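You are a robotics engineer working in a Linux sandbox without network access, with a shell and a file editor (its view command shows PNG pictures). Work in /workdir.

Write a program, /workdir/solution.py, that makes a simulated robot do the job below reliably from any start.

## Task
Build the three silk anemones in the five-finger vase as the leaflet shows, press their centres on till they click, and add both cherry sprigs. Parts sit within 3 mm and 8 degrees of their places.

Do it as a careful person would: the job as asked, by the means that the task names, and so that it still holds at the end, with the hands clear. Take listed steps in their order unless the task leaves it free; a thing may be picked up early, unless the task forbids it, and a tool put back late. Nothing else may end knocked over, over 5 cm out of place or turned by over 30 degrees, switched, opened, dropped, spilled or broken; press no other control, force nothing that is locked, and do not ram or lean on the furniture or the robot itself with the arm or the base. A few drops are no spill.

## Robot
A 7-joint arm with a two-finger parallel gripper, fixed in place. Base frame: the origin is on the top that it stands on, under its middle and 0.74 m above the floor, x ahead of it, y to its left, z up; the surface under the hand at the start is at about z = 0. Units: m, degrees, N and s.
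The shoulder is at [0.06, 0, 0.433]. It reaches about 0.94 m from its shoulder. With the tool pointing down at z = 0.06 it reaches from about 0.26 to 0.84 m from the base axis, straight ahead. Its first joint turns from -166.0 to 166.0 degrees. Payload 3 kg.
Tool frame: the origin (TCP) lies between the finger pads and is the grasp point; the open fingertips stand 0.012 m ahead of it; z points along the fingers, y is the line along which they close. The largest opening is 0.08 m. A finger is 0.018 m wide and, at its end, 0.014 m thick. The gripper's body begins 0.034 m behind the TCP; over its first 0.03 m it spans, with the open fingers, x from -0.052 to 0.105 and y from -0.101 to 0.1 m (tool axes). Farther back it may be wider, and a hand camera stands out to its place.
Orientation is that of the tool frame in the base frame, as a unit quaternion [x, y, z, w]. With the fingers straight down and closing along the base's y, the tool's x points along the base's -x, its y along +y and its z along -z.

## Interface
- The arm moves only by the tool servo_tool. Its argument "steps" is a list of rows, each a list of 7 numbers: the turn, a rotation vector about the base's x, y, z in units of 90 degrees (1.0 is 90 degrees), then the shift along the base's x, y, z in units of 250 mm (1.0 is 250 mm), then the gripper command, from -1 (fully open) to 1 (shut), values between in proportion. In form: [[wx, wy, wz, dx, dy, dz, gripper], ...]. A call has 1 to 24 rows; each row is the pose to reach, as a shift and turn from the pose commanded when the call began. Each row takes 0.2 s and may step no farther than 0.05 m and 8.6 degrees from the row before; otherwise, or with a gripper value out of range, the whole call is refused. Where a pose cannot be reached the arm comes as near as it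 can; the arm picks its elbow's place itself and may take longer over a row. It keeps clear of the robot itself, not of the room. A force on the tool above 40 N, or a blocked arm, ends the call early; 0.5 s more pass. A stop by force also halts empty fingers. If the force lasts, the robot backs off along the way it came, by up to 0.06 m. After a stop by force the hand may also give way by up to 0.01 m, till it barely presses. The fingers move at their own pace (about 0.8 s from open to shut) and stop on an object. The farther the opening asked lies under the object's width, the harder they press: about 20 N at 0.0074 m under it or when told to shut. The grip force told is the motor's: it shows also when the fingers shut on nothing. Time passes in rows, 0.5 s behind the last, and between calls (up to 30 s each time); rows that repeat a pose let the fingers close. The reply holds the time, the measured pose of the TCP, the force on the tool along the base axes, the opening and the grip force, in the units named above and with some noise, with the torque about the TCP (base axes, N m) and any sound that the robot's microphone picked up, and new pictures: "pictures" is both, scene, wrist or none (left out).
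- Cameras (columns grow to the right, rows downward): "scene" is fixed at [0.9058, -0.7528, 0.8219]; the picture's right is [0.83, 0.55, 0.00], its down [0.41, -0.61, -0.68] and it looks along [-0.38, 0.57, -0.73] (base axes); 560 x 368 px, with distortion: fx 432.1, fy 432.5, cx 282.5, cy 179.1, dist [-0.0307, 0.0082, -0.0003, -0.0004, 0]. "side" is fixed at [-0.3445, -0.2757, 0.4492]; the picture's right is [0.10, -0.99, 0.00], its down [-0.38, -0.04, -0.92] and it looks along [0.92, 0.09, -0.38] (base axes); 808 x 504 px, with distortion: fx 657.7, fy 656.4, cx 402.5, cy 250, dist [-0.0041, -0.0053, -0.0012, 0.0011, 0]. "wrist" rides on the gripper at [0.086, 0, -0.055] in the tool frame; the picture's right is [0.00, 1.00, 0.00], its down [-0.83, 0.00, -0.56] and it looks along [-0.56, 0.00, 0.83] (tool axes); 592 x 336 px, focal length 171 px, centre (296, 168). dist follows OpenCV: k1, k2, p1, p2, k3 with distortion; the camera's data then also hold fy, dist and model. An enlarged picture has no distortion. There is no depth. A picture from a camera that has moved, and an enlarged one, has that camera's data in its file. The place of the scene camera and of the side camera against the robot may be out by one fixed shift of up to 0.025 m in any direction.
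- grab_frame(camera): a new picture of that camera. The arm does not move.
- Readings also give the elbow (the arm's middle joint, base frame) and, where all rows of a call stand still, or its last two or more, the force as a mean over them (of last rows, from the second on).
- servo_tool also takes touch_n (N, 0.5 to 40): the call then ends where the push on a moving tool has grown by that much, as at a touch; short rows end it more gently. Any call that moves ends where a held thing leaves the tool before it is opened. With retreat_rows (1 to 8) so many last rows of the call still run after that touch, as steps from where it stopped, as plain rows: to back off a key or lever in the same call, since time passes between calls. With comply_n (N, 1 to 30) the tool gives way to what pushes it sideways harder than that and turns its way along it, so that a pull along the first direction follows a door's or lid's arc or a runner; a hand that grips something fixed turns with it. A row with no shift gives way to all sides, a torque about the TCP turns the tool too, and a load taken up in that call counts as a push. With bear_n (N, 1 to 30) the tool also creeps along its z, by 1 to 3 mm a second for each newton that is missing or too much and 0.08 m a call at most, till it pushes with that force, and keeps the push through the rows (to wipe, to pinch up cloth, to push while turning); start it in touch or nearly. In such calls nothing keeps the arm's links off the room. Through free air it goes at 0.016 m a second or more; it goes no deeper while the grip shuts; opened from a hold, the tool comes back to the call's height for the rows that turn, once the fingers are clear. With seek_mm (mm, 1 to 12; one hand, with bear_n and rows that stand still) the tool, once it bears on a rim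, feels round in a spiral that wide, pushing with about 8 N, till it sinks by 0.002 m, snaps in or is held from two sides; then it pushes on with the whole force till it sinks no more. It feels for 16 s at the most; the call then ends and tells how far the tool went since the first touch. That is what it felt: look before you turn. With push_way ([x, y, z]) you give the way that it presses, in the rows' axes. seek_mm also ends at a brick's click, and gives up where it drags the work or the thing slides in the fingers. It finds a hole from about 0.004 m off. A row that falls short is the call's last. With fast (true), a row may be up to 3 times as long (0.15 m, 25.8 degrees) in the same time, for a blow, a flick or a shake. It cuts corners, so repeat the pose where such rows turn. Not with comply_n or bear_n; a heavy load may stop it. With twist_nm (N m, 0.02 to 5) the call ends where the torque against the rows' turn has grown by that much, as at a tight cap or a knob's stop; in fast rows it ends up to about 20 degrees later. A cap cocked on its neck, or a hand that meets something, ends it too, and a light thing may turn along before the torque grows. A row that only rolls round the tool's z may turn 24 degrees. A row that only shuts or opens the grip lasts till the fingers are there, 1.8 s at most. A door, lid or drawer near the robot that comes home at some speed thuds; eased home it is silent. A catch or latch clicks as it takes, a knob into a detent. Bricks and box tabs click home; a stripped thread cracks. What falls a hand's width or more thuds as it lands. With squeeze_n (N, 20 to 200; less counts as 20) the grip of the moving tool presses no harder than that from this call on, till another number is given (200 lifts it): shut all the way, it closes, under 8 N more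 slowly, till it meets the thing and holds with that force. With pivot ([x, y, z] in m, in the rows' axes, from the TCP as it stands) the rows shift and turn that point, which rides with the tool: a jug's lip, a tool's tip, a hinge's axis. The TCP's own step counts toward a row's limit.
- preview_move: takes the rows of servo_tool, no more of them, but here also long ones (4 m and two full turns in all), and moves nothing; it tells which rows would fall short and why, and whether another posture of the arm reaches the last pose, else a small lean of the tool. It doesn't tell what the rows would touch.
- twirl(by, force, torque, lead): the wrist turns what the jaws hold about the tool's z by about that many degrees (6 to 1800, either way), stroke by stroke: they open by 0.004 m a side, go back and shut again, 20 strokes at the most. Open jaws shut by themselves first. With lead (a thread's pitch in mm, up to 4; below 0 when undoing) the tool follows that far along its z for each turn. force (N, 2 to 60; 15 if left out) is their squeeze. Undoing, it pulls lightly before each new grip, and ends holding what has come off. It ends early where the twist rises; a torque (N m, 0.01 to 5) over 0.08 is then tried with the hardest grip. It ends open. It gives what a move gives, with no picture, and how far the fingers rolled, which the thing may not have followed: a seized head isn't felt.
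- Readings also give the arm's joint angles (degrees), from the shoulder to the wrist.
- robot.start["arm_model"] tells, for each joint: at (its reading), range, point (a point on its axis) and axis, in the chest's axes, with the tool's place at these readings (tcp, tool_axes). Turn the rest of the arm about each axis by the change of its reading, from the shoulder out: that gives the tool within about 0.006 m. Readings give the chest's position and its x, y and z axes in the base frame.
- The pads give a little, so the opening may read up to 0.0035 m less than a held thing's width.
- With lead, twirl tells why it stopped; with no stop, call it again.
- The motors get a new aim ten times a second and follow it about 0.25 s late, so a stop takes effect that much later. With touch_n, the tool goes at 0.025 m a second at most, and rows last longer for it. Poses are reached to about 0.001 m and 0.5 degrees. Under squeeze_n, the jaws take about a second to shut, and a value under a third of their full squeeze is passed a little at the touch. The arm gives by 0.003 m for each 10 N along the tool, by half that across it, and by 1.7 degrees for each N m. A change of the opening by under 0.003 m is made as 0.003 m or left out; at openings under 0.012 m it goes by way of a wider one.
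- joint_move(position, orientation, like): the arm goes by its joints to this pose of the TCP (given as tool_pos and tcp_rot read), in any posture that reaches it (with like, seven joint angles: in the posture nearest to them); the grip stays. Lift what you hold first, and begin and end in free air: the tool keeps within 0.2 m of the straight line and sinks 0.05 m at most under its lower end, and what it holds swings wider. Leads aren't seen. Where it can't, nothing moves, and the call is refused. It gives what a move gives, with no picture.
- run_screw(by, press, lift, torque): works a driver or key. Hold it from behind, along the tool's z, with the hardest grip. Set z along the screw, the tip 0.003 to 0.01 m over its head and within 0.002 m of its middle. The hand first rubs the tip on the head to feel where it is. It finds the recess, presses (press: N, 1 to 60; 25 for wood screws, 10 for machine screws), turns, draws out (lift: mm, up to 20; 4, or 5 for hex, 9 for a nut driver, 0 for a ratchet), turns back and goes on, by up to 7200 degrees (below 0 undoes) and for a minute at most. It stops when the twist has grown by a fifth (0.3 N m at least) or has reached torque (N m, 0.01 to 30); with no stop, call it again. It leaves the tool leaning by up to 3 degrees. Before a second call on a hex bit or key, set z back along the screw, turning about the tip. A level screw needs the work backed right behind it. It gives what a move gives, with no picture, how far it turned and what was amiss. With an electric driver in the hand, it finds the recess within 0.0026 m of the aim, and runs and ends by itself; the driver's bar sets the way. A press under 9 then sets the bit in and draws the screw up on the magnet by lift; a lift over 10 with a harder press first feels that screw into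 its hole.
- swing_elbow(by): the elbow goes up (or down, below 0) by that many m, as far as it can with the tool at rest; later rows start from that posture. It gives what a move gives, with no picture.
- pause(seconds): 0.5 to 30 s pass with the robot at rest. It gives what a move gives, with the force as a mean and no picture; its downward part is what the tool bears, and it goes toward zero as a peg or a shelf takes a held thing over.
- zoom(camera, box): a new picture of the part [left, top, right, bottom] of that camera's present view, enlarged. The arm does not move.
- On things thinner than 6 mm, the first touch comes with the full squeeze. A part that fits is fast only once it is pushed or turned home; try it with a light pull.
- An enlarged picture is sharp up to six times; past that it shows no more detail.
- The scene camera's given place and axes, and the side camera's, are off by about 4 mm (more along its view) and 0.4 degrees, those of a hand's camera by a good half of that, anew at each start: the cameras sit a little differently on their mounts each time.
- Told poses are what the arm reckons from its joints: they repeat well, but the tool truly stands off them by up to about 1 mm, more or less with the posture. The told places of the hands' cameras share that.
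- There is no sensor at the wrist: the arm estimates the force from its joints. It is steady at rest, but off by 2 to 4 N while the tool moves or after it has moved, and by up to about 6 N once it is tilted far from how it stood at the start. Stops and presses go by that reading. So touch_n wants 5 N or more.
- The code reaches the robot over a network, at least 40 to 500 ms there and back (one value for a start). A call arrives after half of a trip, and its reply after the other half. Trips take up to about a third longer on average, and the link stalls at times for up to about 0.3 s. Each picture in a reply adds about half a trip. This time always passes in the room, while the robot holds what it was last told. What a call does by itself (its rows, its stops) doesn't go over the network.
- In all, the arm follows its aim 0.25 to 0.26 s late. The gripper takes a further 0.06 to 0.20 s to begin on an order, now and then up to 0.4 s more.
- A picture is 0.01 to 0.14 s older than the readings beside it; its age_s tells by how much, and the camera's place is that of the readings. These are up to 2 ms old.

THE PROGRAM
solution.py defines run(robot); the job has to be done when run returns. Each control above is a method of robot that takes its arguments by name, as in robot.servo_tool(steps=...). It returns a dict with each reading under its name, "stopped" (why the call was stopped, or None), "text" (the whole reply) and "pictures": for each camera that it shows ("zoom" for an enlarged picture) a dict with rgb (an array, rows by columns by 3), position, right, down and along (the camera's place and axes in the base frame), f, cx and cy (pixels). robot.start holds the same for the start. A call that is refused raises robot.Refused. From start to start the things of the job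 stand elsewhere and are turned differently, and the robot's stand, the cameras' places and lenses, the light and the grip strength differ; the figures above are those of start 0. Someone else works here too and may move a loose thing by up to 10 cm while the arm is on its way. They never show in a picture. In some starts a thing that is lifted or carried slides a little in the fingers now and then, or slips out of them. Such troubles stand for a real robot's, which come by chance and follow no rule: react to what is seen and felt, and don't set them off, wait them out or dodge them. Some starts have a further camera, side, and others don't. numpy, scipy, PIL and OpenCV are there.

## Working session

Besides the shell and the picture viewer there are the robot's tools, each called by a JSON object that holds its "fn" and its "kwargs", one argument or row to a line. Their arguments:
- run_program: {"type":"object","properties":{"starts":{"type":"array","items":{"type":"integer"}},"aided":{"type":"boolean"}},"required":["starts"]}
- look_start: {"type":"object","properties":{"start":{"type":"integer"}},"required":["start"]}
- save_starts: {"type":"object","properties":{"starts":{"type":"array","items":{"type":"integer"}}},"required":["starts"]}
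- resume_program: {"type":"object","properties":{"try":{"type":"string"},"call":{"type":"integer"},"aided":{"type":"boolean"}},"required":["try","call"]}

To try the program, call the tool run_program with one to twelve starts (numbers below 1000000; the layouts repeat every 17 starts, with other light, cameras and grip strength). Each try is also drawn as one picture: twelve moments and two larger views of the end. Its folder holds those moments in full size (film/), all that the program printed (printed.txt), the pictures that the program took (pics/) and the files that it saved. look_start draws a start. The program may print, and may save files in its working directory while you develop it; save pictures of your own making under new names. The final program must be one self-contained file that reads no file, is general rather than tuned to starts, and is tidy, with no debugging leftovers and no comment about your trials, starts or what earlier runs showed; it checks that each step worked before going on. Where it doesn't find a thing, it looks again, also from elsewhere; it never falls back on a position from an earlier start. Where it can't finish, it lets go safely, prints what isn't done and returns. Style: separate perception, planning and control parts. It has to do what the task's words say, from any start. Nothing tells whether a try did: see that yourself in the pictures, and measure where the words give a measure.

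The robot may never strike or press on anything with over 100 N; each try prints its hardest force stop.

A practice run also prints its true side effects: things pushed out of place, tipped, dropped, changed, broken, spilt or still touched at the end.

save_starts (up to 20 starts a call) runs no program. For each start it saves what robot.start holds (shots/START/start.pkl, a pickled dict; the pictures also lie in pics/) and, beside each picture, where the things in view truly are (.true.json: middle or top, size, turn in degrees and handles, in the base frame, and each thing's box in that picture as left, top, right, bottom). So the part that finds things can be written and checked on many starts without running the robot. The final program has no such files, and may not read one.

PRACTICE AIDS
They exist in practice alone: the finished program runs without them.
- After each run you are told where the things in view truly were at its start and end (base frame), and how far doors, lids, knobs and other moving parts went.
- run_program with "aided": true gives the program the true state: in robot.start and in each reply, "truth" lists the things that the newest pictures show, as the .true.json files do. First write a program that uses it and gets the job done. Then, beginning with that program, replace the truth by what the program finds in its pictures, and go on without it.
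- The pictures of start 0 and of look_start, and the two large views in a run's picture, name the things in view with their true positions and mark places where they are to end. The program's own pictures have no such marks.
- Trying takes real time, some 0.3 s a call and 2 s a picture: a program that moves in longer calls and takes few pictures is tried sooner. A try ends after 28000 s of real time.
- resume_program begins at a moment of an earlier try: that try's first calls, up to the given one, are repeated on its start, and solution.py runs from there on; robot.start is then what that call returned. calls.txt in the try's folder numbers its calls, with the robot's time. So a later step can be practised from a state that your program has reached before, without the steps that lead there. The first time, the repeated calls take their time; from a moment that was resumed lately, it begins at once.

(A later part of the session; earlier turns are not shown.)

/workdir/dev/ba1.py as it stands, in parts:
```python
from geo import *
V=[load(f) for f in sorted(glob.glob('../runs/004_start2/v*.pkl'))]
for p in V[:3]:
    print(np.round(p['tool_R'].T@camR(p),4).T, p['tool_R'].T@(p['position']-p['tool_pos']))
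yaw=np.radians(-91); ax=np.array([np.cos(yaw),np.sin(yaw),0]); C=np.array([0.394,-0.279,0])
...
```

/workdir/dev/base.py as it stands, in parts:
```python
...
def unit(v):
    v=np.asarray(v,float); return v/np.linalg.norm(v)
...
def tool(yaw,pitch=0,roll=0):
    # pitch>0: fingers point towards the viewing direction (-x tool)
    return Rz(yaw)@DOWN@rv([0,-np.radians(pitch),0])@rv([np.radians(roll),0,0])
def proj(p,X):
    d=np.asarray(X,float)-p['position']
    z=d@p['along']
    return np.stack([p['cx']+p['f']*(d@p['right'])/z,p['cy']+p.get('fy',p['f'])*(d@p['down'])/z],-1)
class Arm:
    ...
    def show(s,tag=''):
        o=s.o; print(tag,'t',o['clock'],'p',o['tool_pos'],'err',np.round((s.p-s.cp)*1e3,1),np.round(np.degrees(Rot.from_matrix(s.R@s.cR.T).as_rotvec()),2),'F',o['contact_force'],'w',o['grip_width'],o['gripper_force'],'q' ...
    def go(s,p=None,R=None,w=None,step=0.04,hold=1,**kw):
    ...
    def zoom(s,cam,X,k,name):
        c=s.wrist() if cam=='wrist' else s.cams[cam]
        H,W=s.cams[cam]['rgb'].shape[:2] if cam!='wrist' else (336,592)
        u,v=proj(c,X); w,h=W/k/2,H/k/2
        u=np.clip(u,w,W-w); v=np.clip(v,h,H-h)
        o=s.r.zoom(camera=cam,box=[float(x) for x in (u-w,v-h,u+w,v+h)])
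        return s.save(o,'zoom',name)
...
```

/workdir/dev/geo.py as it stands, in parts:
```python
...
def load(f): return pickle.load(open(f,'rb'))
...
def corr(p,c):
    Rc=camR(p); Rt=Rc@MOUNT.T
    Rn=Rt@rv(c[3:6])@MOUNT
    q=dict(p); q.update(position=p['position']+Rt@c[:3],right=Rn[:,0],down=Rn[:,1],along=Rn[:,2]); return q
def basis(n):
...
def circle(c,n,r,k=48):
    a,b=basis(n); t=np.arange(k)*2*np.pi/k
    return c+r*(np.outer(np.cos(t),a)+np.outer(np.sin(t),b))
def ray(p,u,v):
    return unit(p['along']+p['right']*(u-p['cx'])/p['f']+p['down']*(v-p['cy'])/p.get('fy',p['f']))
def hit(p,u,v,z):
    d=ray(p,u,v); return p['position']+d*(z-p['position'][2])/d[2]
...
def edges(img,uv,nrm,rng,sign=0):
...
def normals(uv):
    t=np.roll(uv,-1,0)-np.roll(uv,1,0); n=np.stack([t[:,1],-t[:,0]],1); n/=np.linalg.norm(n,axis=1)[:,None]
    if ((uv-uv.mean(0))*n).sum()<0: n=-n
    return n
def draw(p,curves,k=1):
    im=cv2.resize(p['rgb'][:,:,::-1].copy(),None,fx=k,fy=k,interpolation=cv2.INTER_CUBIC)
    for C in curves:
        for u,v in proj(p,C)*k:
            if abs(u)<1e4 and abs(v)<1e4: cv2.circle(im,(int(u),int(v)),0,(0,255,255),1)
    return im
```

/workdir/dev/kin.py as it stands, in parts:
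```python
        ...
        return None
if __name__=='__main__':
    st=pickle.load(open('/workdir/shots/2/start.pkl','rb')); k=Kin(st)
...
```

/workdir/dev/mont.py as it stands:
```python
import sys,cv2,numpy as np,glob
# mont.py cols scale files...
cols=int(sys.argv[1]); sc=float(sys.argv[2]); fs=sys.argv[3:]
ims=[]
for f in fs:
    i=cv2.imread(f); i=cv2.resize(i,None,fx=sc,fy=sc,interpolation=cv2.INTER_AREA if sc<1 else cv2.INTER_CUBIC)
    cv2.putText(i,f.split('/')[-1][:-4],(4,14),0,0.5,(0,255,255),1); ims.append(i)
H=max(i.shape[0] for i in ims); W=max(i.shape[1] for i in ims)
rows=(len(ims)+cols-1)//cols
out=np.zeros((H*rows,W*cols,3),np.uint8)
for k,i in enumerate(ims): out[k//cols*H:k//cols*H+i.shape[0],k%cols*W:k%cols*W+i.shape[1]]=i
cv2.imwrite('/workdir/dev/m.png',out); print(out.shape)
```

```bash
cd /workdir/dev; cat > meas.py <<'E'
from geo import *
x=load('ba1.pkl')
def L(f):
    p=corr(load(f),x[:6]); p['img']=cv2.GaussianBlur(p['rgb'].astype(np.float32),(0,0),0.7); return p
def fit(views,model,x0,rngs=(4,2.5,2),thr=6,sign=0):
    x0=np.array(x0,float)
    for rng in rngs:
        E=[]
        for p in views:
            for k,C in enumerate(model(x0)):
                uv=proj(p,C); n=normals(uv); e,w=edges(p['img'],uv,n,rng,sign); E.append((p,k,e,n,w>thr))
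        def res(y):
            M=model(y); return np.concatenate([((proj(p,M[k])-e)*n).sum(1)[w] for p,k,e,n,w in E])
        r=least_squares(res,x0,loss='cauchy',f_scale=0.4,x_scale=1e-3); x0=r.x
    return x0,np.median(abs(r.fun)),len(r.fun)
if __name__=='__main__':
    V=[L(f) for f in sorted(glob.glob('../runs/004_start2/v*.pkl'))+[f'../runs/003_start2/a{i}.pkl' for i in (1,2,3,4)]]
    H=x[6:21].reshape(5,3); ax=unit((H[4]-H[0])*[1,1,0]); side=np.cross([0,0,1],ax); Z=np.array([0,0,1.])
    out=[]
    for i,t in enumerate([-15,-5,0,5,15]):
        def model(y):
            n=unit(Z+ax*np.tan(y[3])+side*np.tan(y[4])); c=y[:3]
            return [circle(c,n,y[5]),circle(c,n,y[6]),circle(c-n*y[8],n,y[7])]
        n=unit(Z+ax*np.tan(np.radians(t)))
        y,e,m=fit(V,model,[*(H[i]+n*0.0028),np.radians(t),0,0.011,0.0066,0.00405,0.0028],rngs=(3,2.5,2,2))
        print(i,((y[:3]-H[2]*[1,1,0])@np.stack([ax,side,Z],1)*1e3).round(2),np.degrees(y[3:5]).round(1),(y[5:]*1e3).round(2),round(e,2),m); out+=model(y)
    ims=[draw(V[k],out,1.5) for k in (0,11,15,18)]
    # rings, calyx, centre
    p=L('../runs/003_start2/a6.pkl'); q=L('../runs/003_start2/a7.pkl')
    for name,p,c in (('small',p,(295,824-672)),('large',q,(884-592,826-672))):
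        for z in (0.003,0.004,0.005):
            X=hit(p,*c,z)
            y,e,m=fit([p],lambda y:[circle(np.r_[y[:2],z],Z,y[2]),circle(np.r_[y[:2],z],Z,y[3])],[*X[:2],0.0105,0.0032],rngs=(8,4,2))
            print(name,z,(y*1e3).round(2),e)
    p=L('../runs/003_start2/b0.pkl'); X=hit(p,883-592,1195-1008,0.01)
    y,e,m=fit([p],lambda y:[circle(np.r_[y[:2],0.01],Z,y[2]),circle(np.r_[y[:2],0.01],Z,y[3])],[*X[:2],0.012,0.003],rngs=(8,4,2),thr=3); print('calyx',(y*1e3).round(2),e)
    # stem profile: intersect with the vertical plane through the rack
    def onplane(p,u,v,P0,n):
        d=ray(p,u,v); return p['position']+d*((P0-p['position'])@n)/(d@n)
    n=np.array([np.sin(np.radians(3)),np.cos(np.radians(3)),0]); P0=np.array([0.235,-0.21,0])
    p=L('../runs/004_start2/r1.pkl')
    g=p['img'][...,1]-0.5*(p['img'][...,0]+p['img'][...,2])
    for v in list(range(20,300,20))+[125,150,155,163,275,283,288,291,293]:
        row=g[v,250:350]; k=np.where(row>0.5*row.max())[0]
        if row.max()<10: print(v,'none'); continue
        A=onplane(p,250+k[0],v+.5,P0,n);B=onplane(p,251+k[-1],v+.5,P0,n); print(v,round(A[2]*1e3,1),round(np.linalg.norm(A-B)*1e3,2),round((A[0]+B[0])/2*1e3,1),end=' | ')
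    cv2.imwrite('m.png',np.vstack([np.hstack(ims[:2]),np.hstack(ims[2:])]))
E
python3 meas.py
```

```text
0 [-8.394e+01 -4.000e-02  7.592e+01] [-15.4   0. ] [11.55  6.63  4.06  2.53] 0.3 2247
1 [-4.191e+01 -3.000e-02  7.690e+01] [-7.6  0.1] [11.51  6.61  4.07  2.67] 0.3 2444
2 [-1.00e-01 -3.00e-02  7.72e+01] [ 0.  -0.2] [11.51  6.63  4.07  2.6 ] 0.28 2601
3 [ 4.176e+01 -4.000e-02  7.698e+01] [ 6.7 -0.1] [11.52  6.63  4.07  2.72] 0.28 2534
4 [ 8.381e+01 -4.000e-02  7.618e+01] [15.1  0. ] [11.55  6.61  4.06  2.55] 0.28 2308
small 0.003 [ 596.45 -250.11   10.52    3.22] 0.084671136413824
small 0.004 [ 597.34 -250.11   10.41    3.19] 0.08145870674414013
small 0.005 [ 598.22 -250.11   10.31    3.16] 0.08844573314283596
large 0.003 [ 531.44 -119.57   10.53    3.23] 0.07882216497748952
large 0.004 [ 532.32 -119.58   10.43    3.2 ] 0.07950656513218499
large 0.005 [ 533.21 -119.6    10.32    3.17] 0.09711897860511876
calyx [ 229.09 -283.3    13.51    3.21] 0.08268978426407006
20 103.7 7.13 234.9 | 40 108.0 7.1 234.9 | 60 112.3 7.07 234.9 | 80 116.6 7.03 234.9 | 100 120.8 7.0 235.0 | 120 124.9 6.97 235.0 | 140 129.1 11.36 235.1 | 160 133.2 12.77 235.4 | 180 137.3 5.42 235.1 | 200 141.3 5.61 235.0 | 220 145.3 5.58 235.0 | 240 149.2 5.56 235.0 | 260 153.2 5.53 235.0 | 280 157.1 4.9 235.1 | 125 126.0 7.81 235.1 | 150 131.1 13.43 235.0 | 155 132.2 13.42 235.1 | 163 133.8 5.65 235.2 | 275 156.1 5.52 235.1 | 283 157.7 4.49 235.1 | 288 158.6 3.26 235.1 | 291 159.2 2.65 235.1 | 293 none
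```

View /workdir/dev/m.png

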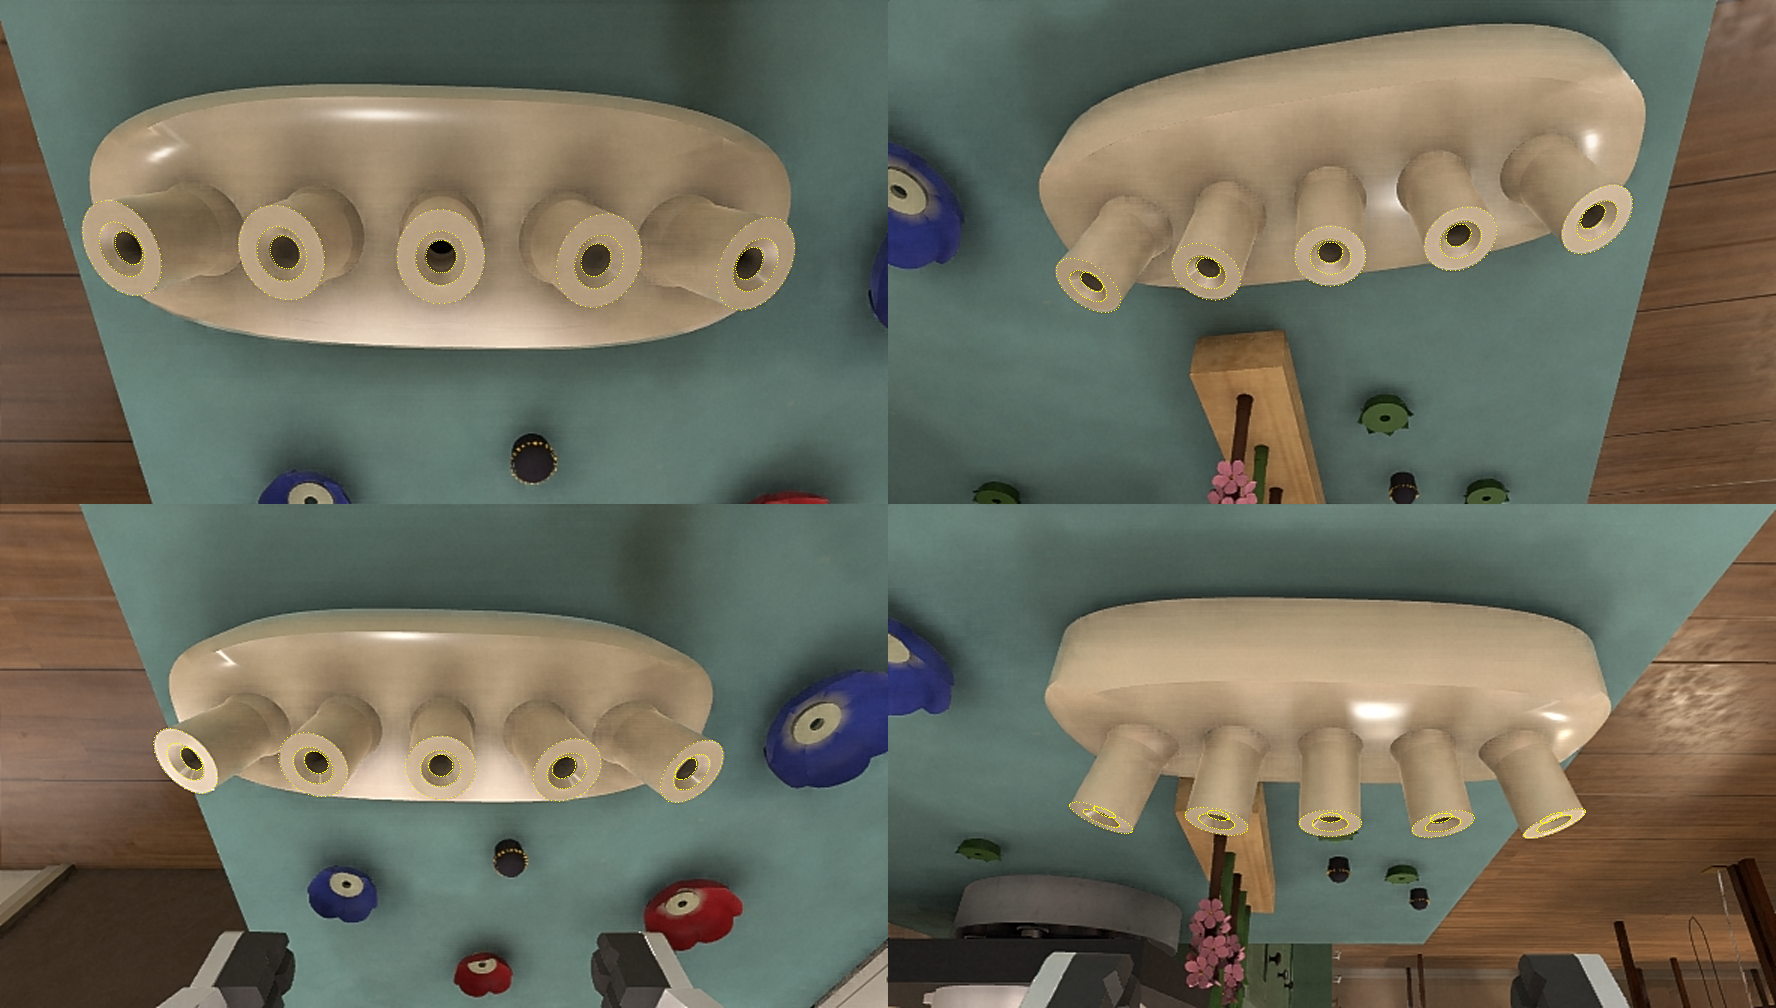

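```bash
cd /workdir/dev; python3 - <<'E'
from geo import *
ims=[]
for n,ax in (('s3',0),('s5',1)):
    p=load(f'../runs/004_start2/{n}.pkl'); R=p['tool_R']; t=p['tool_pos']; s=3200
    a=np.arange(-0.13,0.13,1/s); z=np.arange(-0.22,0.03,1/s); A,Zz=np.meshgrid(a,z)
    X=t+A[...,None]*R[:,ax]+Zz[...,None]*R[:,2]
    uv=proj(p,X).astype(np.float32)
    im=cv2.remap(p['rgb'][:,:,::-1].copy(),uv[...,0]-.5,uv[...,1]-.5,cv2.INTER_CUBIC)
    for g in range(-120,130,20):
        u=int((g/1e3+0.13)*s); cv2.line(im,(u,0),(u,2000),(0,200,0),1); cv2.putText(im,str(g),(u+2,12),0,0.4,(0,0,255),1)
    for g in range(-220,30,20):
        v=int((g/1e3+0.22)*s); cv2.line(im,(0,v),(2000,v),(0,200,0),1); cv2.putText(im,str(g),(2,v-2),0,0.4,(0,0,255),1)
    ims.append(im); print(R.T@unit(t-p['position']))
cv2.imwrite('m.png',np.hstack(ims))
E
```

```text
[-0.01720389 -0.95445912  0.29784529]
[-0.95324284  0.01721538  0.30171462]
```

View /workdir/dev/m.png

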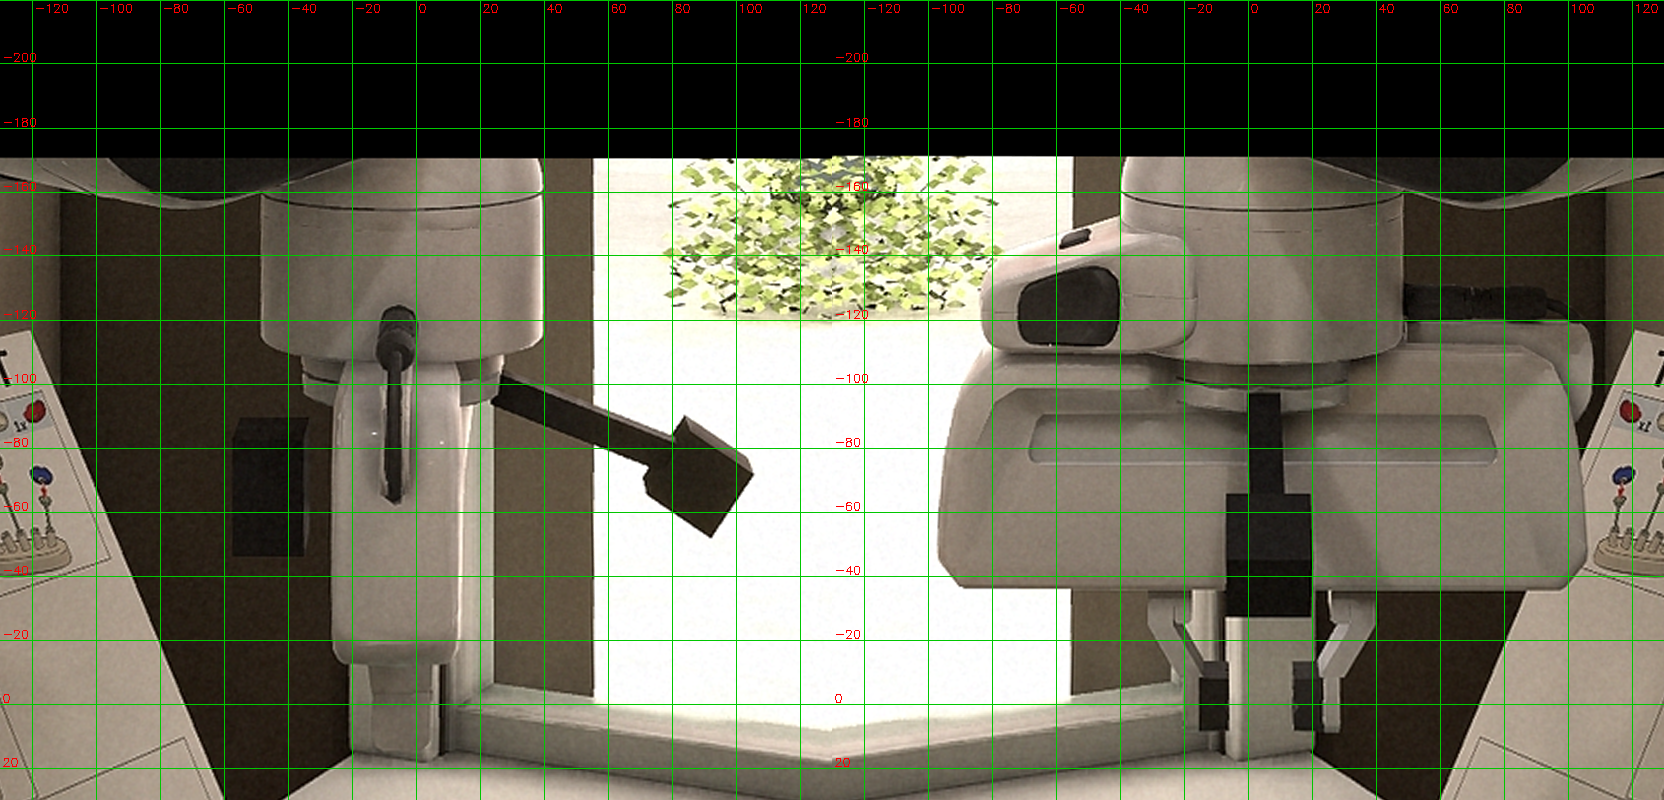

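```bash
cd /workdir; python3 - <<'E'
s=open('dev/base.py').read()
s=s.replace("""'chest position','chest axes')])""","""'chest position','chest axes','mean force',"joints allow a turn about the tool's z of")] or '')""").replace(",'q',o['joint angles']","").replace(",np.round(np.degrees(Rot.from_matrix(s.R@s.cR.T).as_rotvec()),2)","")
s+='''
    def fix(s,p):
        for _ in range(2):
            e=np.asarray(p)-s.p
            if abs(e).max()<0.0004: break
            s.go(s.cp+e,hold=2)
'''
open('dev/base.py','w').write(s)
E
cat dev/base.py > solution.py; cat >> solution.py <<'E'
def run(robot):
    a=Arm(robot); Z=np.array([0,0,1.])
    V=np.array([0.3937,-0.2792,0])
    def pick(xy,z,w,name,R=tool(0),lift=0.06,**kw):
        P=np.array([*xy,z])
        a.go([*a.cp[:2],0.27]); a.go([*xy,0.27],R,w=w); a.go(P+Z*0.035); a.fix(P+Z*0.035); a.go(P,step=0.01); a.show(name+' at')
        a.go(w=0,hold=2,**kw); a.show(name+' shut')
        a.zoom('wrist',a.p+a.R[:,2]*0.01,4,name+'0')
        a.go(P+Z*lift,step=0.01); a.show(name+' lifted')
        a.go([*xy,0.27]); a.go([*V[:2],0.27])
    pick([0.235,-0.21],0.147,0.03,'stem')
    a.go(V+Z*0.226); a.fix(V+Z*0.226); a.zoom('wrist',a.p-Z*0.08,2,'stem1'); a.zoom('side',V+Z*0.1,5,'stem2')
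    a.go(V+Z*0.15,step=0.004,touch_n=7); a.show('stem in')
    a.go(w=0.03,hold=2); a.show('open'); a.go(a.cp+Z*0.04); a.zoom('wrist',V+Z*0.19,4,'stem3')
    for name,xy,z,w in (('calyx',[0.2291,-0.2833],0.0135,0.05),('large',[0.5319,-0.1196],0.016,0.08),('small',[0.5969,-0.2501],0.021,0.07),('centre',[0.49,-0.239],0.021,0.04)):
        pick(xy,z,w,name)
        a.go(V+Z*0.225); a.fix(V+Z*0.225); a.zoom('wrist',a.p+a.R[:,2]*0.015,4,name+'1'); a.zoom('side',V+Z*0.2,6,name+'2')
        a.go(V+Z*0.17,step=0.004,touch_n=7); a.show(name+' on')
        a.zoom('side',V+Z*0.2,6,name+'3')
        if name=='centre':
            a.go(a.cp-Z*0.012,step=0.001,touch_n=25); a.show('press')
        a.go(w=min(0.08,a.o['grip_width']+0.012),hold=2); a.show('open'); a.go(V+Z*0.24); a.zoom('wrist',V+Z*0.19,4,name+'4')
    pick([0.279,-0.212],0.112,0.05,'sprig')
    a.zoom('wrist',a.p-Z*0.05,2,'sprig1'); a.zoom('side',a.p-Z*0.03,5,'sprig2')
E
```

```text
(no output)
```

{"fn": "run_program", "kwargs": {
  "starts": [2],
  "aided": true
}}

```text
start 2: the program ran to its end; ended at 187 s after 113 calls; force stops 4, the hardest at 50 N; side effects: fl sprig1 is still touched; picture: runs/005_start2/film.png
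truly, at the start (base frame, m): five-finger vase middle [0.394, -0.279, 0.04], turned -91.0 degrees; short flower stem middle [0.103, -0.203, 0.065], turned -3.0 degrees; calyx middle [0.229, -0.283, 0.005], turned 49.0 degrees; large petal ring middle [0.532, -0.12, 0.009], turned -122.0 degrees; small petal ring middle [0.597, -0.25, 0.008], turned 172.0 degrees; long flower stem middle [0.235, -0.21, 0.083], turned -3.0 degrees; calyx middle [0.13, -0.344, 0.005], turned -156.0 degrees; large petal ring middle [0.726, -0.169, 0.009], turned -130.0 degrees; small petal ring middle [0.732, -0.269, 0.008], turned -138.0 degrees; short flower stem middle [0.147, -0.205, 0.065], turned -3.0 degrees; calyx middle [0.185, -0.002, 0.005], turned 78.0 degrees; large petal ring middle [0.407, -0.093, 0.009], turned 93.0 degrees; small petal ring middle [0.515, -0.341, 0.008], turned 140.0 degrees; cherry blossom sprig middle [0.279, -0.212, 0.063], turned -3.0 degrees; cherry blossom sprig middle [0.191, -0.208, 0.063], turned -3.0 degrees; flower centre middle [0.49, -0.239, 0.01], turned -149.0 degrees
truly, at the end (base frame, m): five-finger vase middle [0.394, -0.279, 0.04], turned -91.0 degrees; short flower stem middle [0.103, -0.203, 0.065], turned -3.0 degrees; calyx middle [0.229, -0.283, 0.005], turned 49.0 degrees; large petal ring middle [0.614, -0.147, 0.009], turned -122.0 degrees; small petal ring middle [0.615, -0.279, 0.008], turned 167.0 degrees; long flower stem middle [0.238, -0.207, 0.083], turned -3.0 degrees; calyx middle [0.13, -0.344, 0.005], turned -156.0 degrees; large petal ring middle [0.726, -0.169, 0.009], turned -130.0 degrees; small petal ring middle [0.732, -0.269, 0.008], turned -138.0 degrees; short flower stem middle [0.147, -0.206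, 0.065], turned -3.0 degrees; calyx middle [0.185, -0.002, 0.005], turned 78.0 degrees; large petal ring middle [0.407, -0.093, 0.009], turned 93.0 degrees; small petal ring middle [0.515, -0.341, 0.008], turned 140.0 degrees; cherry blossom sprig middle [0.393, -0.279, 0.221], turned -3.0 degrees; cherry blossom sprig middle [0.191, -0.208, 0.063], turned -3.0 degrees; flower centre middle [0.396, -0.278, 0.088], turned -149.0 degrees
.3 p [0.5306, -0.121, 0.0173] err [-1.3 -1.4  1.3] F [-1.0, 0.9, 3.7] w 0.0 22.7  ['stops so far: 4, the hardest at 50 N']
large lifted t 84.1 p [0.5305, -0.1202, 0.0775] err [-1.4 -0.6  1.5] F [-0.9, 2.1, -0.5] w 0.0 22.1  ['stops so far: 4, the hardest at 50 N']
large on t 97.7 p [0.3926, -0.2805, 0.1711] err [-1.1 -1.3  1.1] F [-2.0, 1.6, 1.7] w 0.0 22.2  ['stops so far: 4, the hardest at 50 N']
open t 99.9 p [0.3926, -0.2805, 0.1712] err [-1.1 -1.3  1.2] F [-2.0, 1.5, 1.7] w 0.012 0.1  ['stops so far: 4, the hardest at 50 N']
small at t 112.6 p [0.5957, -0.2504, 0.0228] err [-1.2 -0.3  1.8] F [-1.9, 0.4, 1.8] w 0.0701 0.0  ['stops so far: 4, the hardest at 50 N']
small shut t 114.4 p [0.5952, -0.251, 0.0225] err [-1.7 -0.9  1.5] F [-1.5, 0.4, 2.1] w 0.0437 29.3  ['stops so far: 4, the hardest at 50 N']
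small lifted t 117.2 p [0.5953, -0.2509, 0.0825] err [-1.6 -0.8  1.5] F [-1.7, -1.0, -1.2] w 0.0437 28.9  ['stops so far: 4, the hardest at 50 N']
small on t 127.8 p [0.3939, -0.2795, 0.1701] err [ 0.2 -0.3  0.1] F [-1.5, 1.8, 0.2] w 0.0 22.8  ['stops so far: 4, the hardest at 50 N']
open t 130.1 p [0.3938, -0.2795, 0.1701] err [ 0.1 -0.3  0.1] F [-1.6, 1.9, 0.1] w 0.012 0.0  ['stops so far: 4, the hardest at 50 N']
centre at t 139.2 p [0.4886, -0.2393, 0.0264] err [-1.4 -0.3  5.4] F [-6.6, 1.9, 17.2] w 0.0401 0.0  ['stops so far: 4, the hardest at 50 N']
centre shut t 141.1 p [0.4888, -0.2393, 0.0266] err [-1.2 -0.3  5.6] F [-7.7, 1.4, 16.6] w 0.0154 29.0  ['stops so far: 4, the hardest at 50 N']
centre lifted t 143.8 p [0.4898, -0.239, 0.0811] err [-0.2  0.   0.1] F [-1.0, 0.4, -1.3] w 0.0154 28.8  ['stops so far: 4, the hardest at 50 N']
centre on t 156.8 p [0.3938, -0.2792, 0.17] err [0.1 0.  0. ] F [-1.2, 0.6, 3.3] w 0.0154 28.8  ['stops so far: 4, the hardest at 50 N']
press t 161.0 p [0.3939, -0.2792, 0.1585] err [0.2 0.  0.5] F [-1.9, 1.4, 3.0] w 0.0154 29.0  ['stops so far: 4, the hardest at 50 N']
open t 162.7 p [0.3939, -0.2792, 0.1585] err [0.2 0.  0.5] F [-1.9, 1.4, 3.0] w 0.0274 0.0  ['stops so far: 4, the hardest at 50 N']
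sprig at t 175.7 p [0.2792, -0.2117, 0.1124] err [0.2 0.3 0.4] F [-0.3, -1.4, 2.6] w 0.0504 0.2  ['stops so far: 4, the hardest at 50 N']
sprig shut t 177.6 p [0.2792, -0.2116, 0.1124] err [0.2 0.4 0.4] F [-0.4, -1.4, 2.7] w 0.0182 28.9  ['stops so far: 4, the hardest at 50 N']
sprig lifted t 181.1 p [0.28, -0.2122, 0.1722] err [ 1.  -0.2  0.2] F [-1.4, -0.3, -0.2] w 0.0182 29.2  ['stops so far: 4, the hardest at 50 N']
```

```bash
cd /workdir; R=runs/005_start2; head -22 $R/printed.txt | cut -c1-260; python3 dev/mont.py 4 0.7 $R/stem[0-3].png $R/calyx0.png $R/large0.png $R/small[012].png $R/centre[012].png $R/sprig[012].png
```

```text
stem at t 10.5 p [0.2334, -0.2088, 0.386] err [ -1.6   1.2 239. ] F [-0.9, 1.5, -2.6] w 0.0298 0.0  
stem shut t 12.3 p [0.2334, -0.2087, 0.386] err [ -1.6   1.3 239. ] F [-0.8, 1.5, -2.6] w 0.0 23.7  
stem lifted t 15.1 p [0.2335, -0.2084, 0.4462] err [ -1.5   1.6 239.2] F [-1.6, 0.6, -1.9] w 0.0 23.0  
stem in t 35.7 p [0.3927, -0.2781, 0.3895] err [ -1.    1.1 239.5] F [-1.5, 1.0, -1.3] w 0.0 22.4  
open t 37.4 p [0.3927, -0.2781, 0.3894] err [ -1.    1.1 239.4] F [-1.6, 1.0, -1.3] w 0.03 0.0  
calyx at t 49.9 p [0.2359, -0.2799, 0.1165] err [0. 0. 0.] F [1.1, 0.6, 3.1] w 0.0499 0.0 stopped in row 3: the force on the tool passed its limit at 46 N (the readings are from after the stop); the commanded pose is now the measured one ['stops so far: 3, the
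calyx shut t 52.0 p [0.2355, -0.2803, 0.1176] err [-0.4 -0.4  1.1] F [1.6, 1.2, 4.3] w 0.0 22.7  ['stops so far: 3, the hardest at 46 N']
calyx lifted t 53.9 p [0.2382, -0.2792, 0.1116] err [0. 0. 0.] F [0.5, -1.4, 1.7] w 0.0 0.1 stopped in row 3: the force on the tool passed its limit at 50 N (the readings are from after the stop); the commanded pose is now the measured one ['stops so far: 4, t
calyx on t 65.7 p [0.3922, -0.2806, 0.1716] err [-1.5 -1.4  1.6] F [0.0, 0.8, 2.3] w 0.0 0.1  ['stops so far: 4, the hardest at 50 N']
open t 67.9 p [0.3922, -0.2806, 0.1716] err [-1.5 -1.4  1.6] F [0.0, 0.7, 2.2] w 0.012 0.0  ['stops so far: 4, the hardest at 50 N']
large at t 79.0 p [0.5306, -0.1211, 0.0173] err [-1.3 -1.5  1.3] F [-1.0, 0.9, 3.7] w 0.0799 0.1  ['stops so far: 4, the hardest at 50 N']
large shut t 81.3 p [0.5306, -0.121, 0.0173] err [-1.3 -1.4  1.3] F [-1.0, 0.9, 3.7] w 0.0 22.7  ['stops so far: 4, the hardest at 50 N']
large lifted t 84.1 p [0.5305, -0.1202, 0.0775] err [-1.4 -0.6  1.5] F [-0.9, 2.1, -0.5] w 0.0 22.1  ['stops so far: 4, the hardest at 50 N']
large on t 97.7 p [0.3926, -0.2805, 0.1711] err [-1.1 -1.3  1.1] F [-2.0, 1.6, 1.7] w 0.0 22.2  ['stops so far: 4, the hardest at 50 N']
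open t 99.9 p [0.3926, -0.2805, 0.1712] err [-1.1 -1.3  1.2] F [-2.0, 1.5, 1.7] w 0.012 0.1  ['stops so far: 4, the hardest at 50 N']
small at t 112.6 p [0.5957, -0.2504, 0.0228] err [-1.2 -0.3  1.8] F [-1.9, 0.4, 1.8] w 0.0701 0.0  ['stops so far: 4, the hardest at 50 N']
small shut t 114.4 p [0.5952, -0.251, 0.0225] err [-1.7 -0.9  1.5] F [-1.5, 0.4, 2.1] w 0.0437 29.3  ['stops so far: 4, the hardest at 50 N']
small lifted t 117.2 p [0.5953, -0.2509, 0.0825] err [-1.6 -0.8  1.5] F [-1.7, -1.0, -1.2] w 0.0437 28.9  ['stops so far: 4, the hardest at 50 N']
small on t 127.8 p [0.3939, -0.2795, 0.1701] err [ 0.2 -0.3  0.1] F [-1.5, 1.8, 0.2] w 0.0 22.8  ['stops so far: 4, the hardest at 50 N']
open t 130.1 p [0.3938, -0.2795, 0.1701] err [ 0.1 -0.3  0.1] F [-1.6, 1.9, 0.1] w 0.012 0.0  ['stops so far: 4, the hardest at 50 N']
centre at t 139.2 p [0.4886, -0.2393, 0.0264] err [-1.4 -0.3  5.4] F [-6.6, 1.9, 17.2] w 0.0401 0.0  ['stops so far: 4, the hardest at 50 N']
centre shut t 141.1 p [0.4888, -0.2393, 0.0266] err [-1.2 -0.3  5.6] F [-7.7, 1.4, 16.6] w 0.0154 29.0  ['stops so far: 4, the hardest at 50 N']
(1420, 2264, 3)
```

View /workdir/dev/m.png

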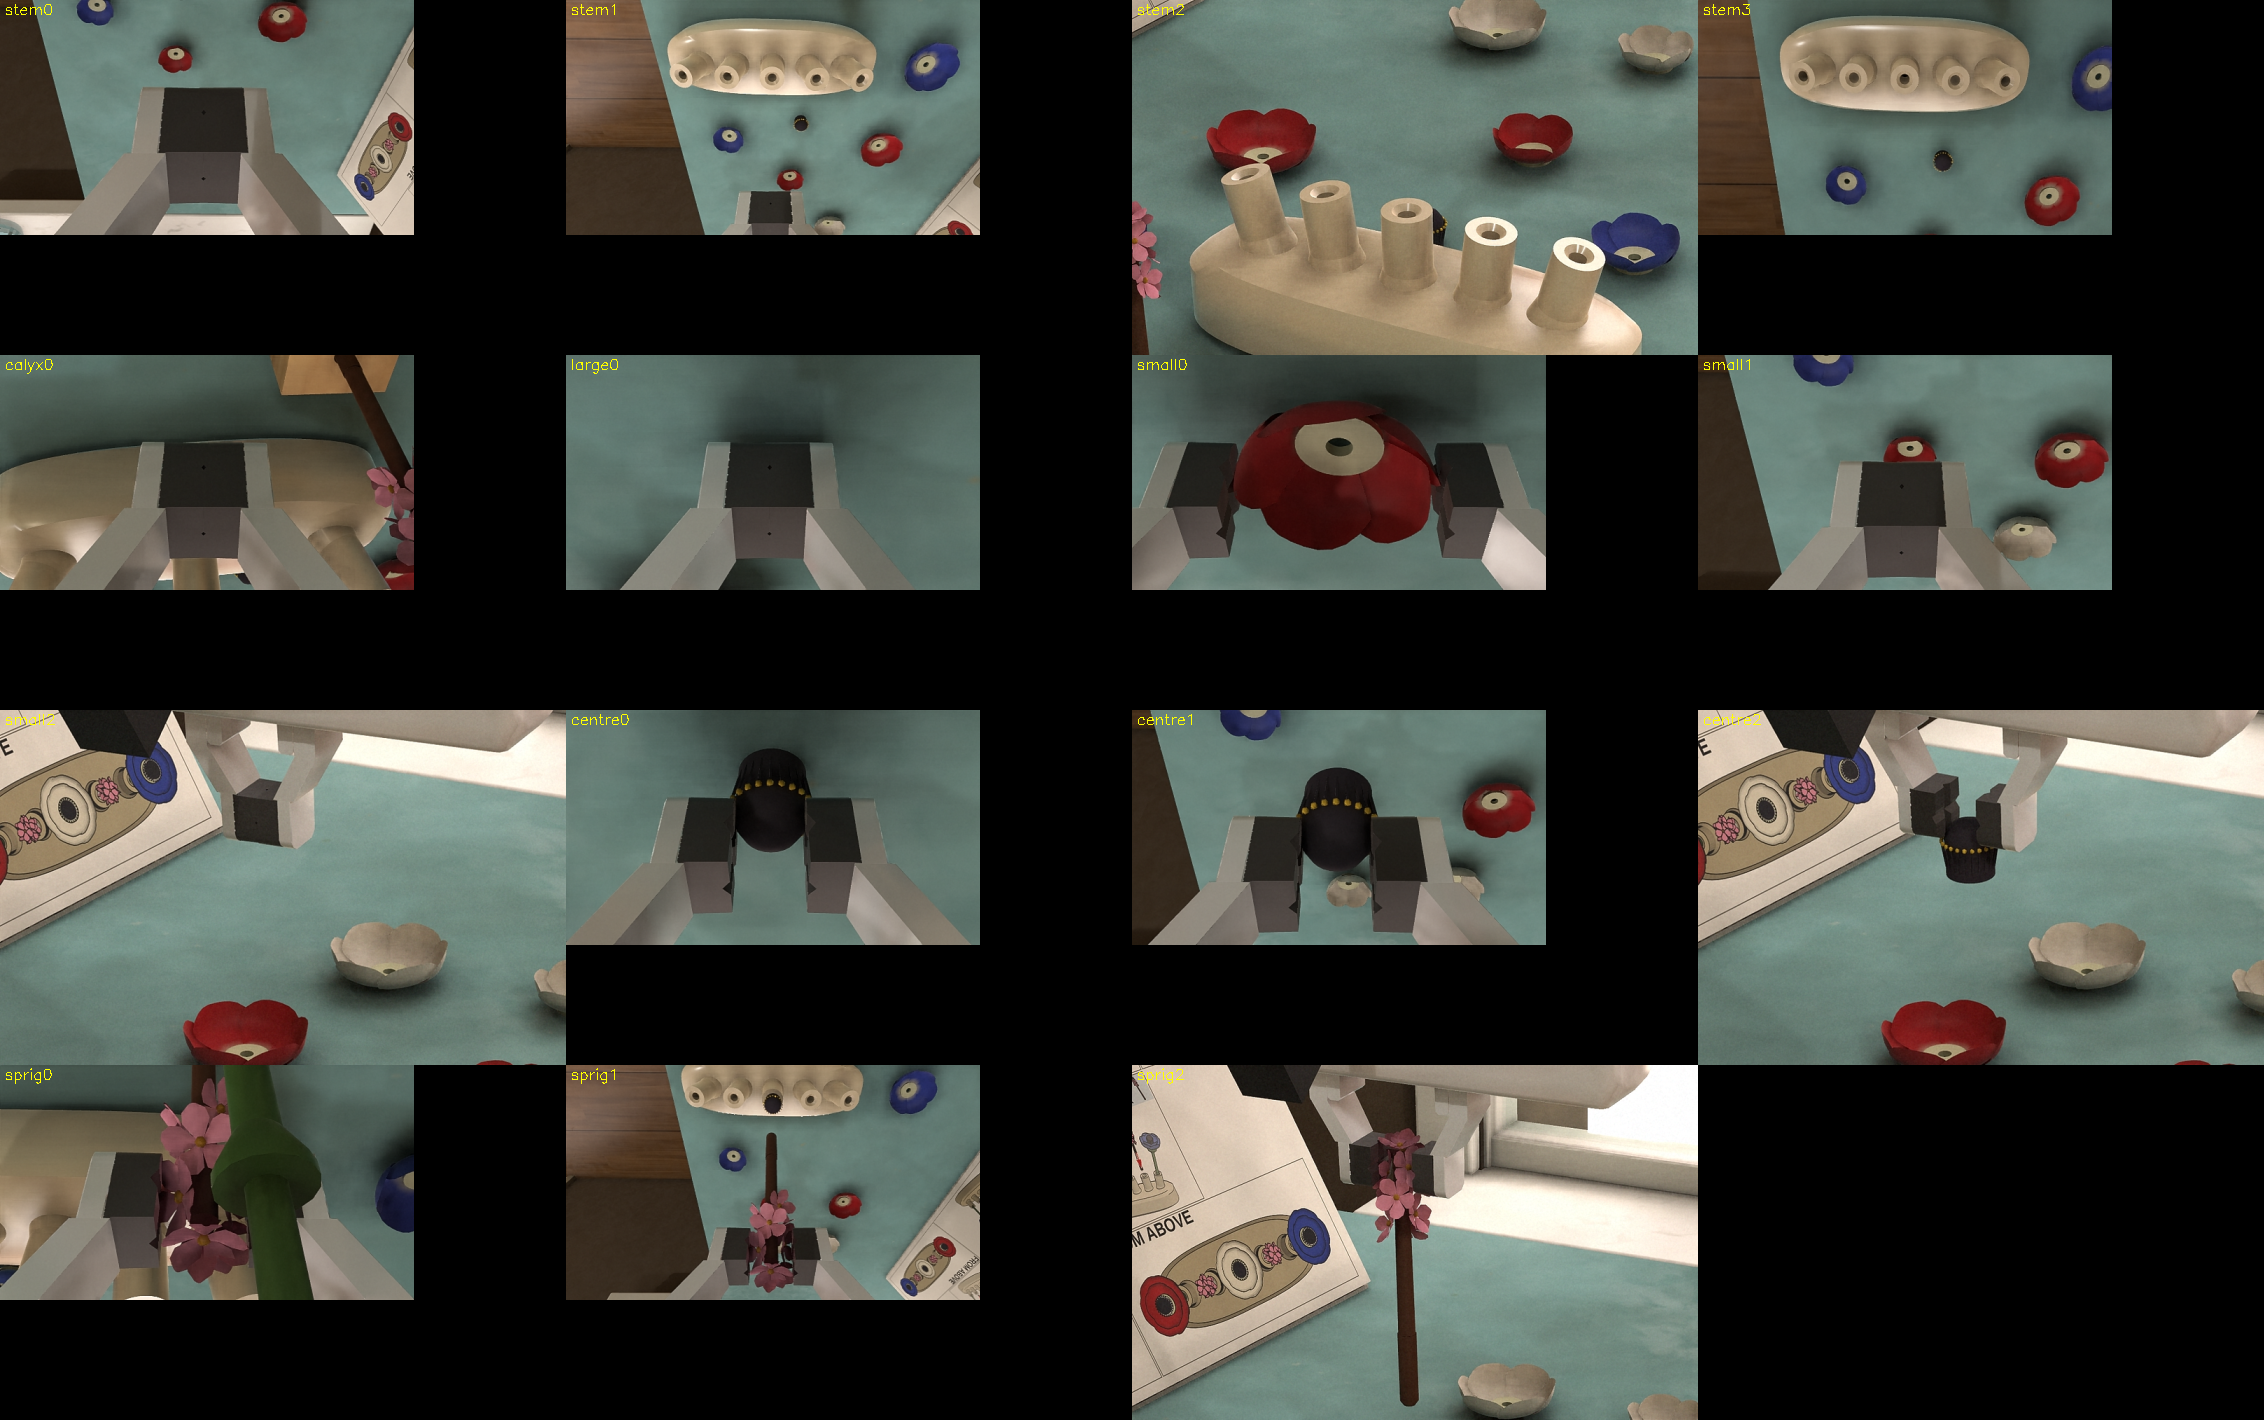

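```bash
cd /workdir; R=runs/005_start2; head -12 $R/calls.txt | cut -c1-300; sed -n 55,66p $R/calls.txt | cut -c1-200; grep -n "stop" $R/calls.txt | cut -c1-200
```

```text
1 1.3 s servo_tool
2 3.7 s servo_tool
3 4.7 s servo_tool
4 5.8 s servo_tool
5 6.8 s servo_tool
6 10.5 s servo_tool
7 12.3 s servo_tool
8 12.7 s zoom
9 15.1 s servo_tool
10 16.6 s servo_tool
11 18.7 s servo_tool
12 20.1 s servo_tool
55 93.2 s zoom
56 93.7 s zoom
57 97.7 s servo_tool
58 98.0 s zoom
59 99.9 s servo_tool
60 101.4 s servo_tool
61 101.8 s zoom
62 103.2 s servo_tool
63 105.5 s servo_tool
64 107.8 s servo_tool
65 109.2 s servo_tool
66 110.7 s servo_tool
```

```bash
cd /workdir; cat dev/base.py > solution.py; cat >> solution.py <<'E'
def run(robot):
    a=Arm(robot); Z=np.array([0,0,1.])
    a.go([*a.cp[:2],0.27]); a.show()
    print(robot.preview_move(steps=[[0,0,0,-0.82,-0.42,0,0]]))
    a.go([0.235,-0.21,0.27],tool(0),w=0.03); print(a.o['text'])
    a.go([0.235,-0.21,0.182]); print(a.o['text'])
    o=robot.joint_move(position=[0.235,-0.21,0.25],orientation=list(Rot.from_matrix(tool(-50,-15)).as_quat()),like=[-50,-20,0,165,0,20,0]); print(o['text'],list(o))
    o=robot.joint_move(position=[0.6,-0.21,0.25],orientation=list(Rot.from_matrix(tool(50,0)).as_quat()),like=[-20,20,0,120,0,40,-70]); print(o['text'])
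    print(robot.preview_move(steps=[[0,0,0,1.4,0,0,0]])['text'])
E
```

```text
(no output)
```

{"fn": "run_program", "kwargs": {
  "starts": [2],
  "aided": true
}}

```text
start 2: the program ran to its end; ended at 11 s after 7 calls; force stops 0; side effects: none; picture: runs/006_start2/film.png
truly, at the start (base frame, m): five-finger vase middle [0.394, -0.279, 0.04], turned -91.0 degrees; short flower stem middle [0.103, -0.203, 0.065], turned -3.0 degrees; calyx middle [0.229, -0.283, 0.005], turned 49.0 degrees; large petal ring middle [0.532, -0.12, 0.009], turned -122.0 degrees; small petal ring middle [0.597, -0.25, 0.008], turned 172.0 degrees; long flower stem middle [0.235, -0.21, 0.083], turned -3.0 degrees; calyx middle [0.13, -0.344, 0.005], turned -156.0 degrees; large petal ring middle [0.726, -0.169, 0.009], turned -130.0 degrees; small petal ring middle [0.732, -0.269, 0.008], turned -138.0 degrees; short flower stem middle [0.147, -0.205, 0.065], turned -3.0 degrees; calyx middle [0.185, -0.002, 0.005], turned 78.0 degrees; large petal ring middle [0.407, -0.093, 0.009], turned 93.0 degrees; small petal ring middle [0.515, -0.341, 0.008], turned 140.0 degrees; cherry blossom sprig middle [0.279, -0.212, 0.063], turned -3.0 degrees; cherry blossom sprig middle [0.191, -0.208, 0.063], turned -3.0 degrees; flower centre middle [0.49, -0.239, 0.01], turned -149.0 degrees
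truly, at the end (base frame, m): five-finger vase middle [0.394, -0.279, 0.04], turned -91.0 degrees; short flower stem middle [0.103, -0.203, 0.065], turned -3.0 degrees; calyx middle [0.229, -0.283, 0.005], turned 49.0 degrees; large petal ring middle [0.532, -0.12, 0.009], turned -122.0 degrees; small petal ring middle [0.597, -0.25, 0.008], turned 172.0 degrees; long flower stem middle [0.235, -0.21, 0.083], turned -3.0 degrees; calyx middle [0.13, -0.344, 0.005], turned -156.0 degrees; large petal ring middle [0.726, -0.169, 0.009], turned -130.0 degrees; small petal ring middle [0.732, -0.269, 0.008], turned -138.0 degrees; short flower stem middle [0.147, -0.205, 0.065], turned -3.0 degrees; calyx middle [0.185, -0.002, 0.005], turned 78.0 degrees; large petal ring middle [0.407, -0.093, 0.009], turned 93.0 degrees; small petal ring middle [0.515, -0.341, 0.008], turned 140.0 degrees; cherry blossom sprig middle [0.279, -0.212, 0.063], turned -3.0 degrees; cherry blossom sprig middle [0.191, -0.208, 0.063], turned -3.0 degrees; flower centre middle [0.49, -0.239, 0.01], turned -149.0 degrees
, 0.063], 'size': [0.019, 0.019, 0.114], 'yaw': -3.0, 'tilt': 0, 'foot_top_z': [0.006, 0.12]}, {'name': 'cherry blossom sprig', 'centre': [0.191, -0.208, 0.063], 'size': [0.019, 0.019, 0.114], 'yaw': -3.0, 'tilt': 0, 'foot_top_z': [0.006, 0.12]}, {'name': 'flower centre', 'centre': [0.49, -0.239, 0.01], 'size': [0.018, 0.018, 0.02], 'yaw': -149.0, 'tilt': 0, 'foot_top_z': [0.0, 0.02]}], 'pictures': {}}
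clock: 4.0
tool_pos: [0.2346, -0.2095, 0.2703]
tcp_rot: [0.0, 1.0, 0.0, -0.001]
contact_force: [-1.9, 0.2, -0.2]
moment: [0.14, -0.14, 0.06]
grip_width: 0.0298
gripper_force: 0.0
joint angles: [-6.1, -50.9, -60.0, 173.7, -56.0, 54.4, -12.8]
elbow: [-0.1661, -0.048, 0.6642]
joints allow a turn about the tool's z of: [130.0, -30.0]
chest position: [-0.0, -0.0001, 0.4331]
chest axes: [[1.0, 0.0, 0.0], [0.0, 1.0, 0.0], [0.0, 0.0, 1.0]]
clock: 5.1
tool_pos: [0.2347, -0.2096, 0.2614]
tcp_rot: [0.0, 1.0, 0.0, 0.0]
contact_force: [-0.3, -1.1, 1.5]
moment: [0.15, -0.01, 0.17]
grip_width: 0.0298
gripper_force: 0.1
joint angles: [-4.5, -50.1, -63.1, 173.7, -58.7, 53.2, -11.6]
elbow: [-0.1641, -0.056, 0.664]
out of reach, approached as far as the arm can: row 1 (row 1: the arm would meet the robot's body; short by 0.021 m and 0.0 degrees)
joints allow a turn about the tool's z of: [130.0, 0.0]
chest position: [0.0001, -0.0001, 0.4331]
chest axes: [[1.0, 0.0, 0.0], [0.0, 1.0, 0.0], [0.0, 0.0, 1.0]]
clock: 8.0
tool_pos: [0.2347, -0.2104, 0.2499]
tcp_rot: [0.421, 0.898, 0.056, -0.118]
contact_force: [-2.4, 0.9, 1.0]
moment: [-0.11, -0.26, 0.04]
grip_width: 0.0298
gripper_force: 0.0
joint angles: [-52.2, -19.5, 2.1, 168.3, 1.1, 46.2, -1.0]
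elbow: [0.0449, 0.024, 0.758]
chest position: [0.0001, -0.0001, 0.4331]
chest axes: [[1.0, 0.0, 0.0], [0.0, 1.0, 0.0], [0.0, 0.0, 1.0]] ['stopped', 'text', 'clock', 'tool_pos', 'tcp_rot', 'contact_force', 'moment', 'grip_width', 'gripper_force', 'joint angles', 'elbow', 'chest position', 'chest axes', 'truth', 'pictures']
clock: 10.7
tool_pos: [0.6002, -0.2102, 0.25]
tcp_rot: [-0.423, 0.906, 0.001, 0.001]
contact_force: [-2.4, 0.2, 0.3]
moment: [-0.16, -0.09, 0.02]
grip_width: 0.0298
gripper_force: 0.0
joint angles: [-21.1, 19.9, -0.2, 120.9, 0.4, 39.2, -71.6]
elbow: [0.233, -0.0669, 0.7018]
chest position: [0.0001, -0.0001, 0.4331]
chest axes: [[1.0, 0.0001, 0.0], [-0.0001, 1.0, 0.0], [0.0, 0.0, 1.0]]
would fall short: row 1 (row 1: the arm is stretched; short by 0.111 m and 0.0 degrees; no clear posture reaches the last pose from here)
```

```bash
cd /workdir; python3 - <<'E'
import cv2,numpy as np
ims=[cv2.resize(cv2.imread(f'shots/{i}/pics/000_wrist.png'),None,fx=0.62,fy=0.62,interpolation=cv2.INTER_AREA) for i in range(1,17)]
for k,i in enumerate(ims): cv2.putText(i,str(k+1),(5,20),0,0.7,(0,255,255),2)
cv2.imwrite('dev/m.png',np.vstack([np.hstack(ims[r*4:r*4+4]) for r in range(4)]))
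E
```

```text
(no output)
```

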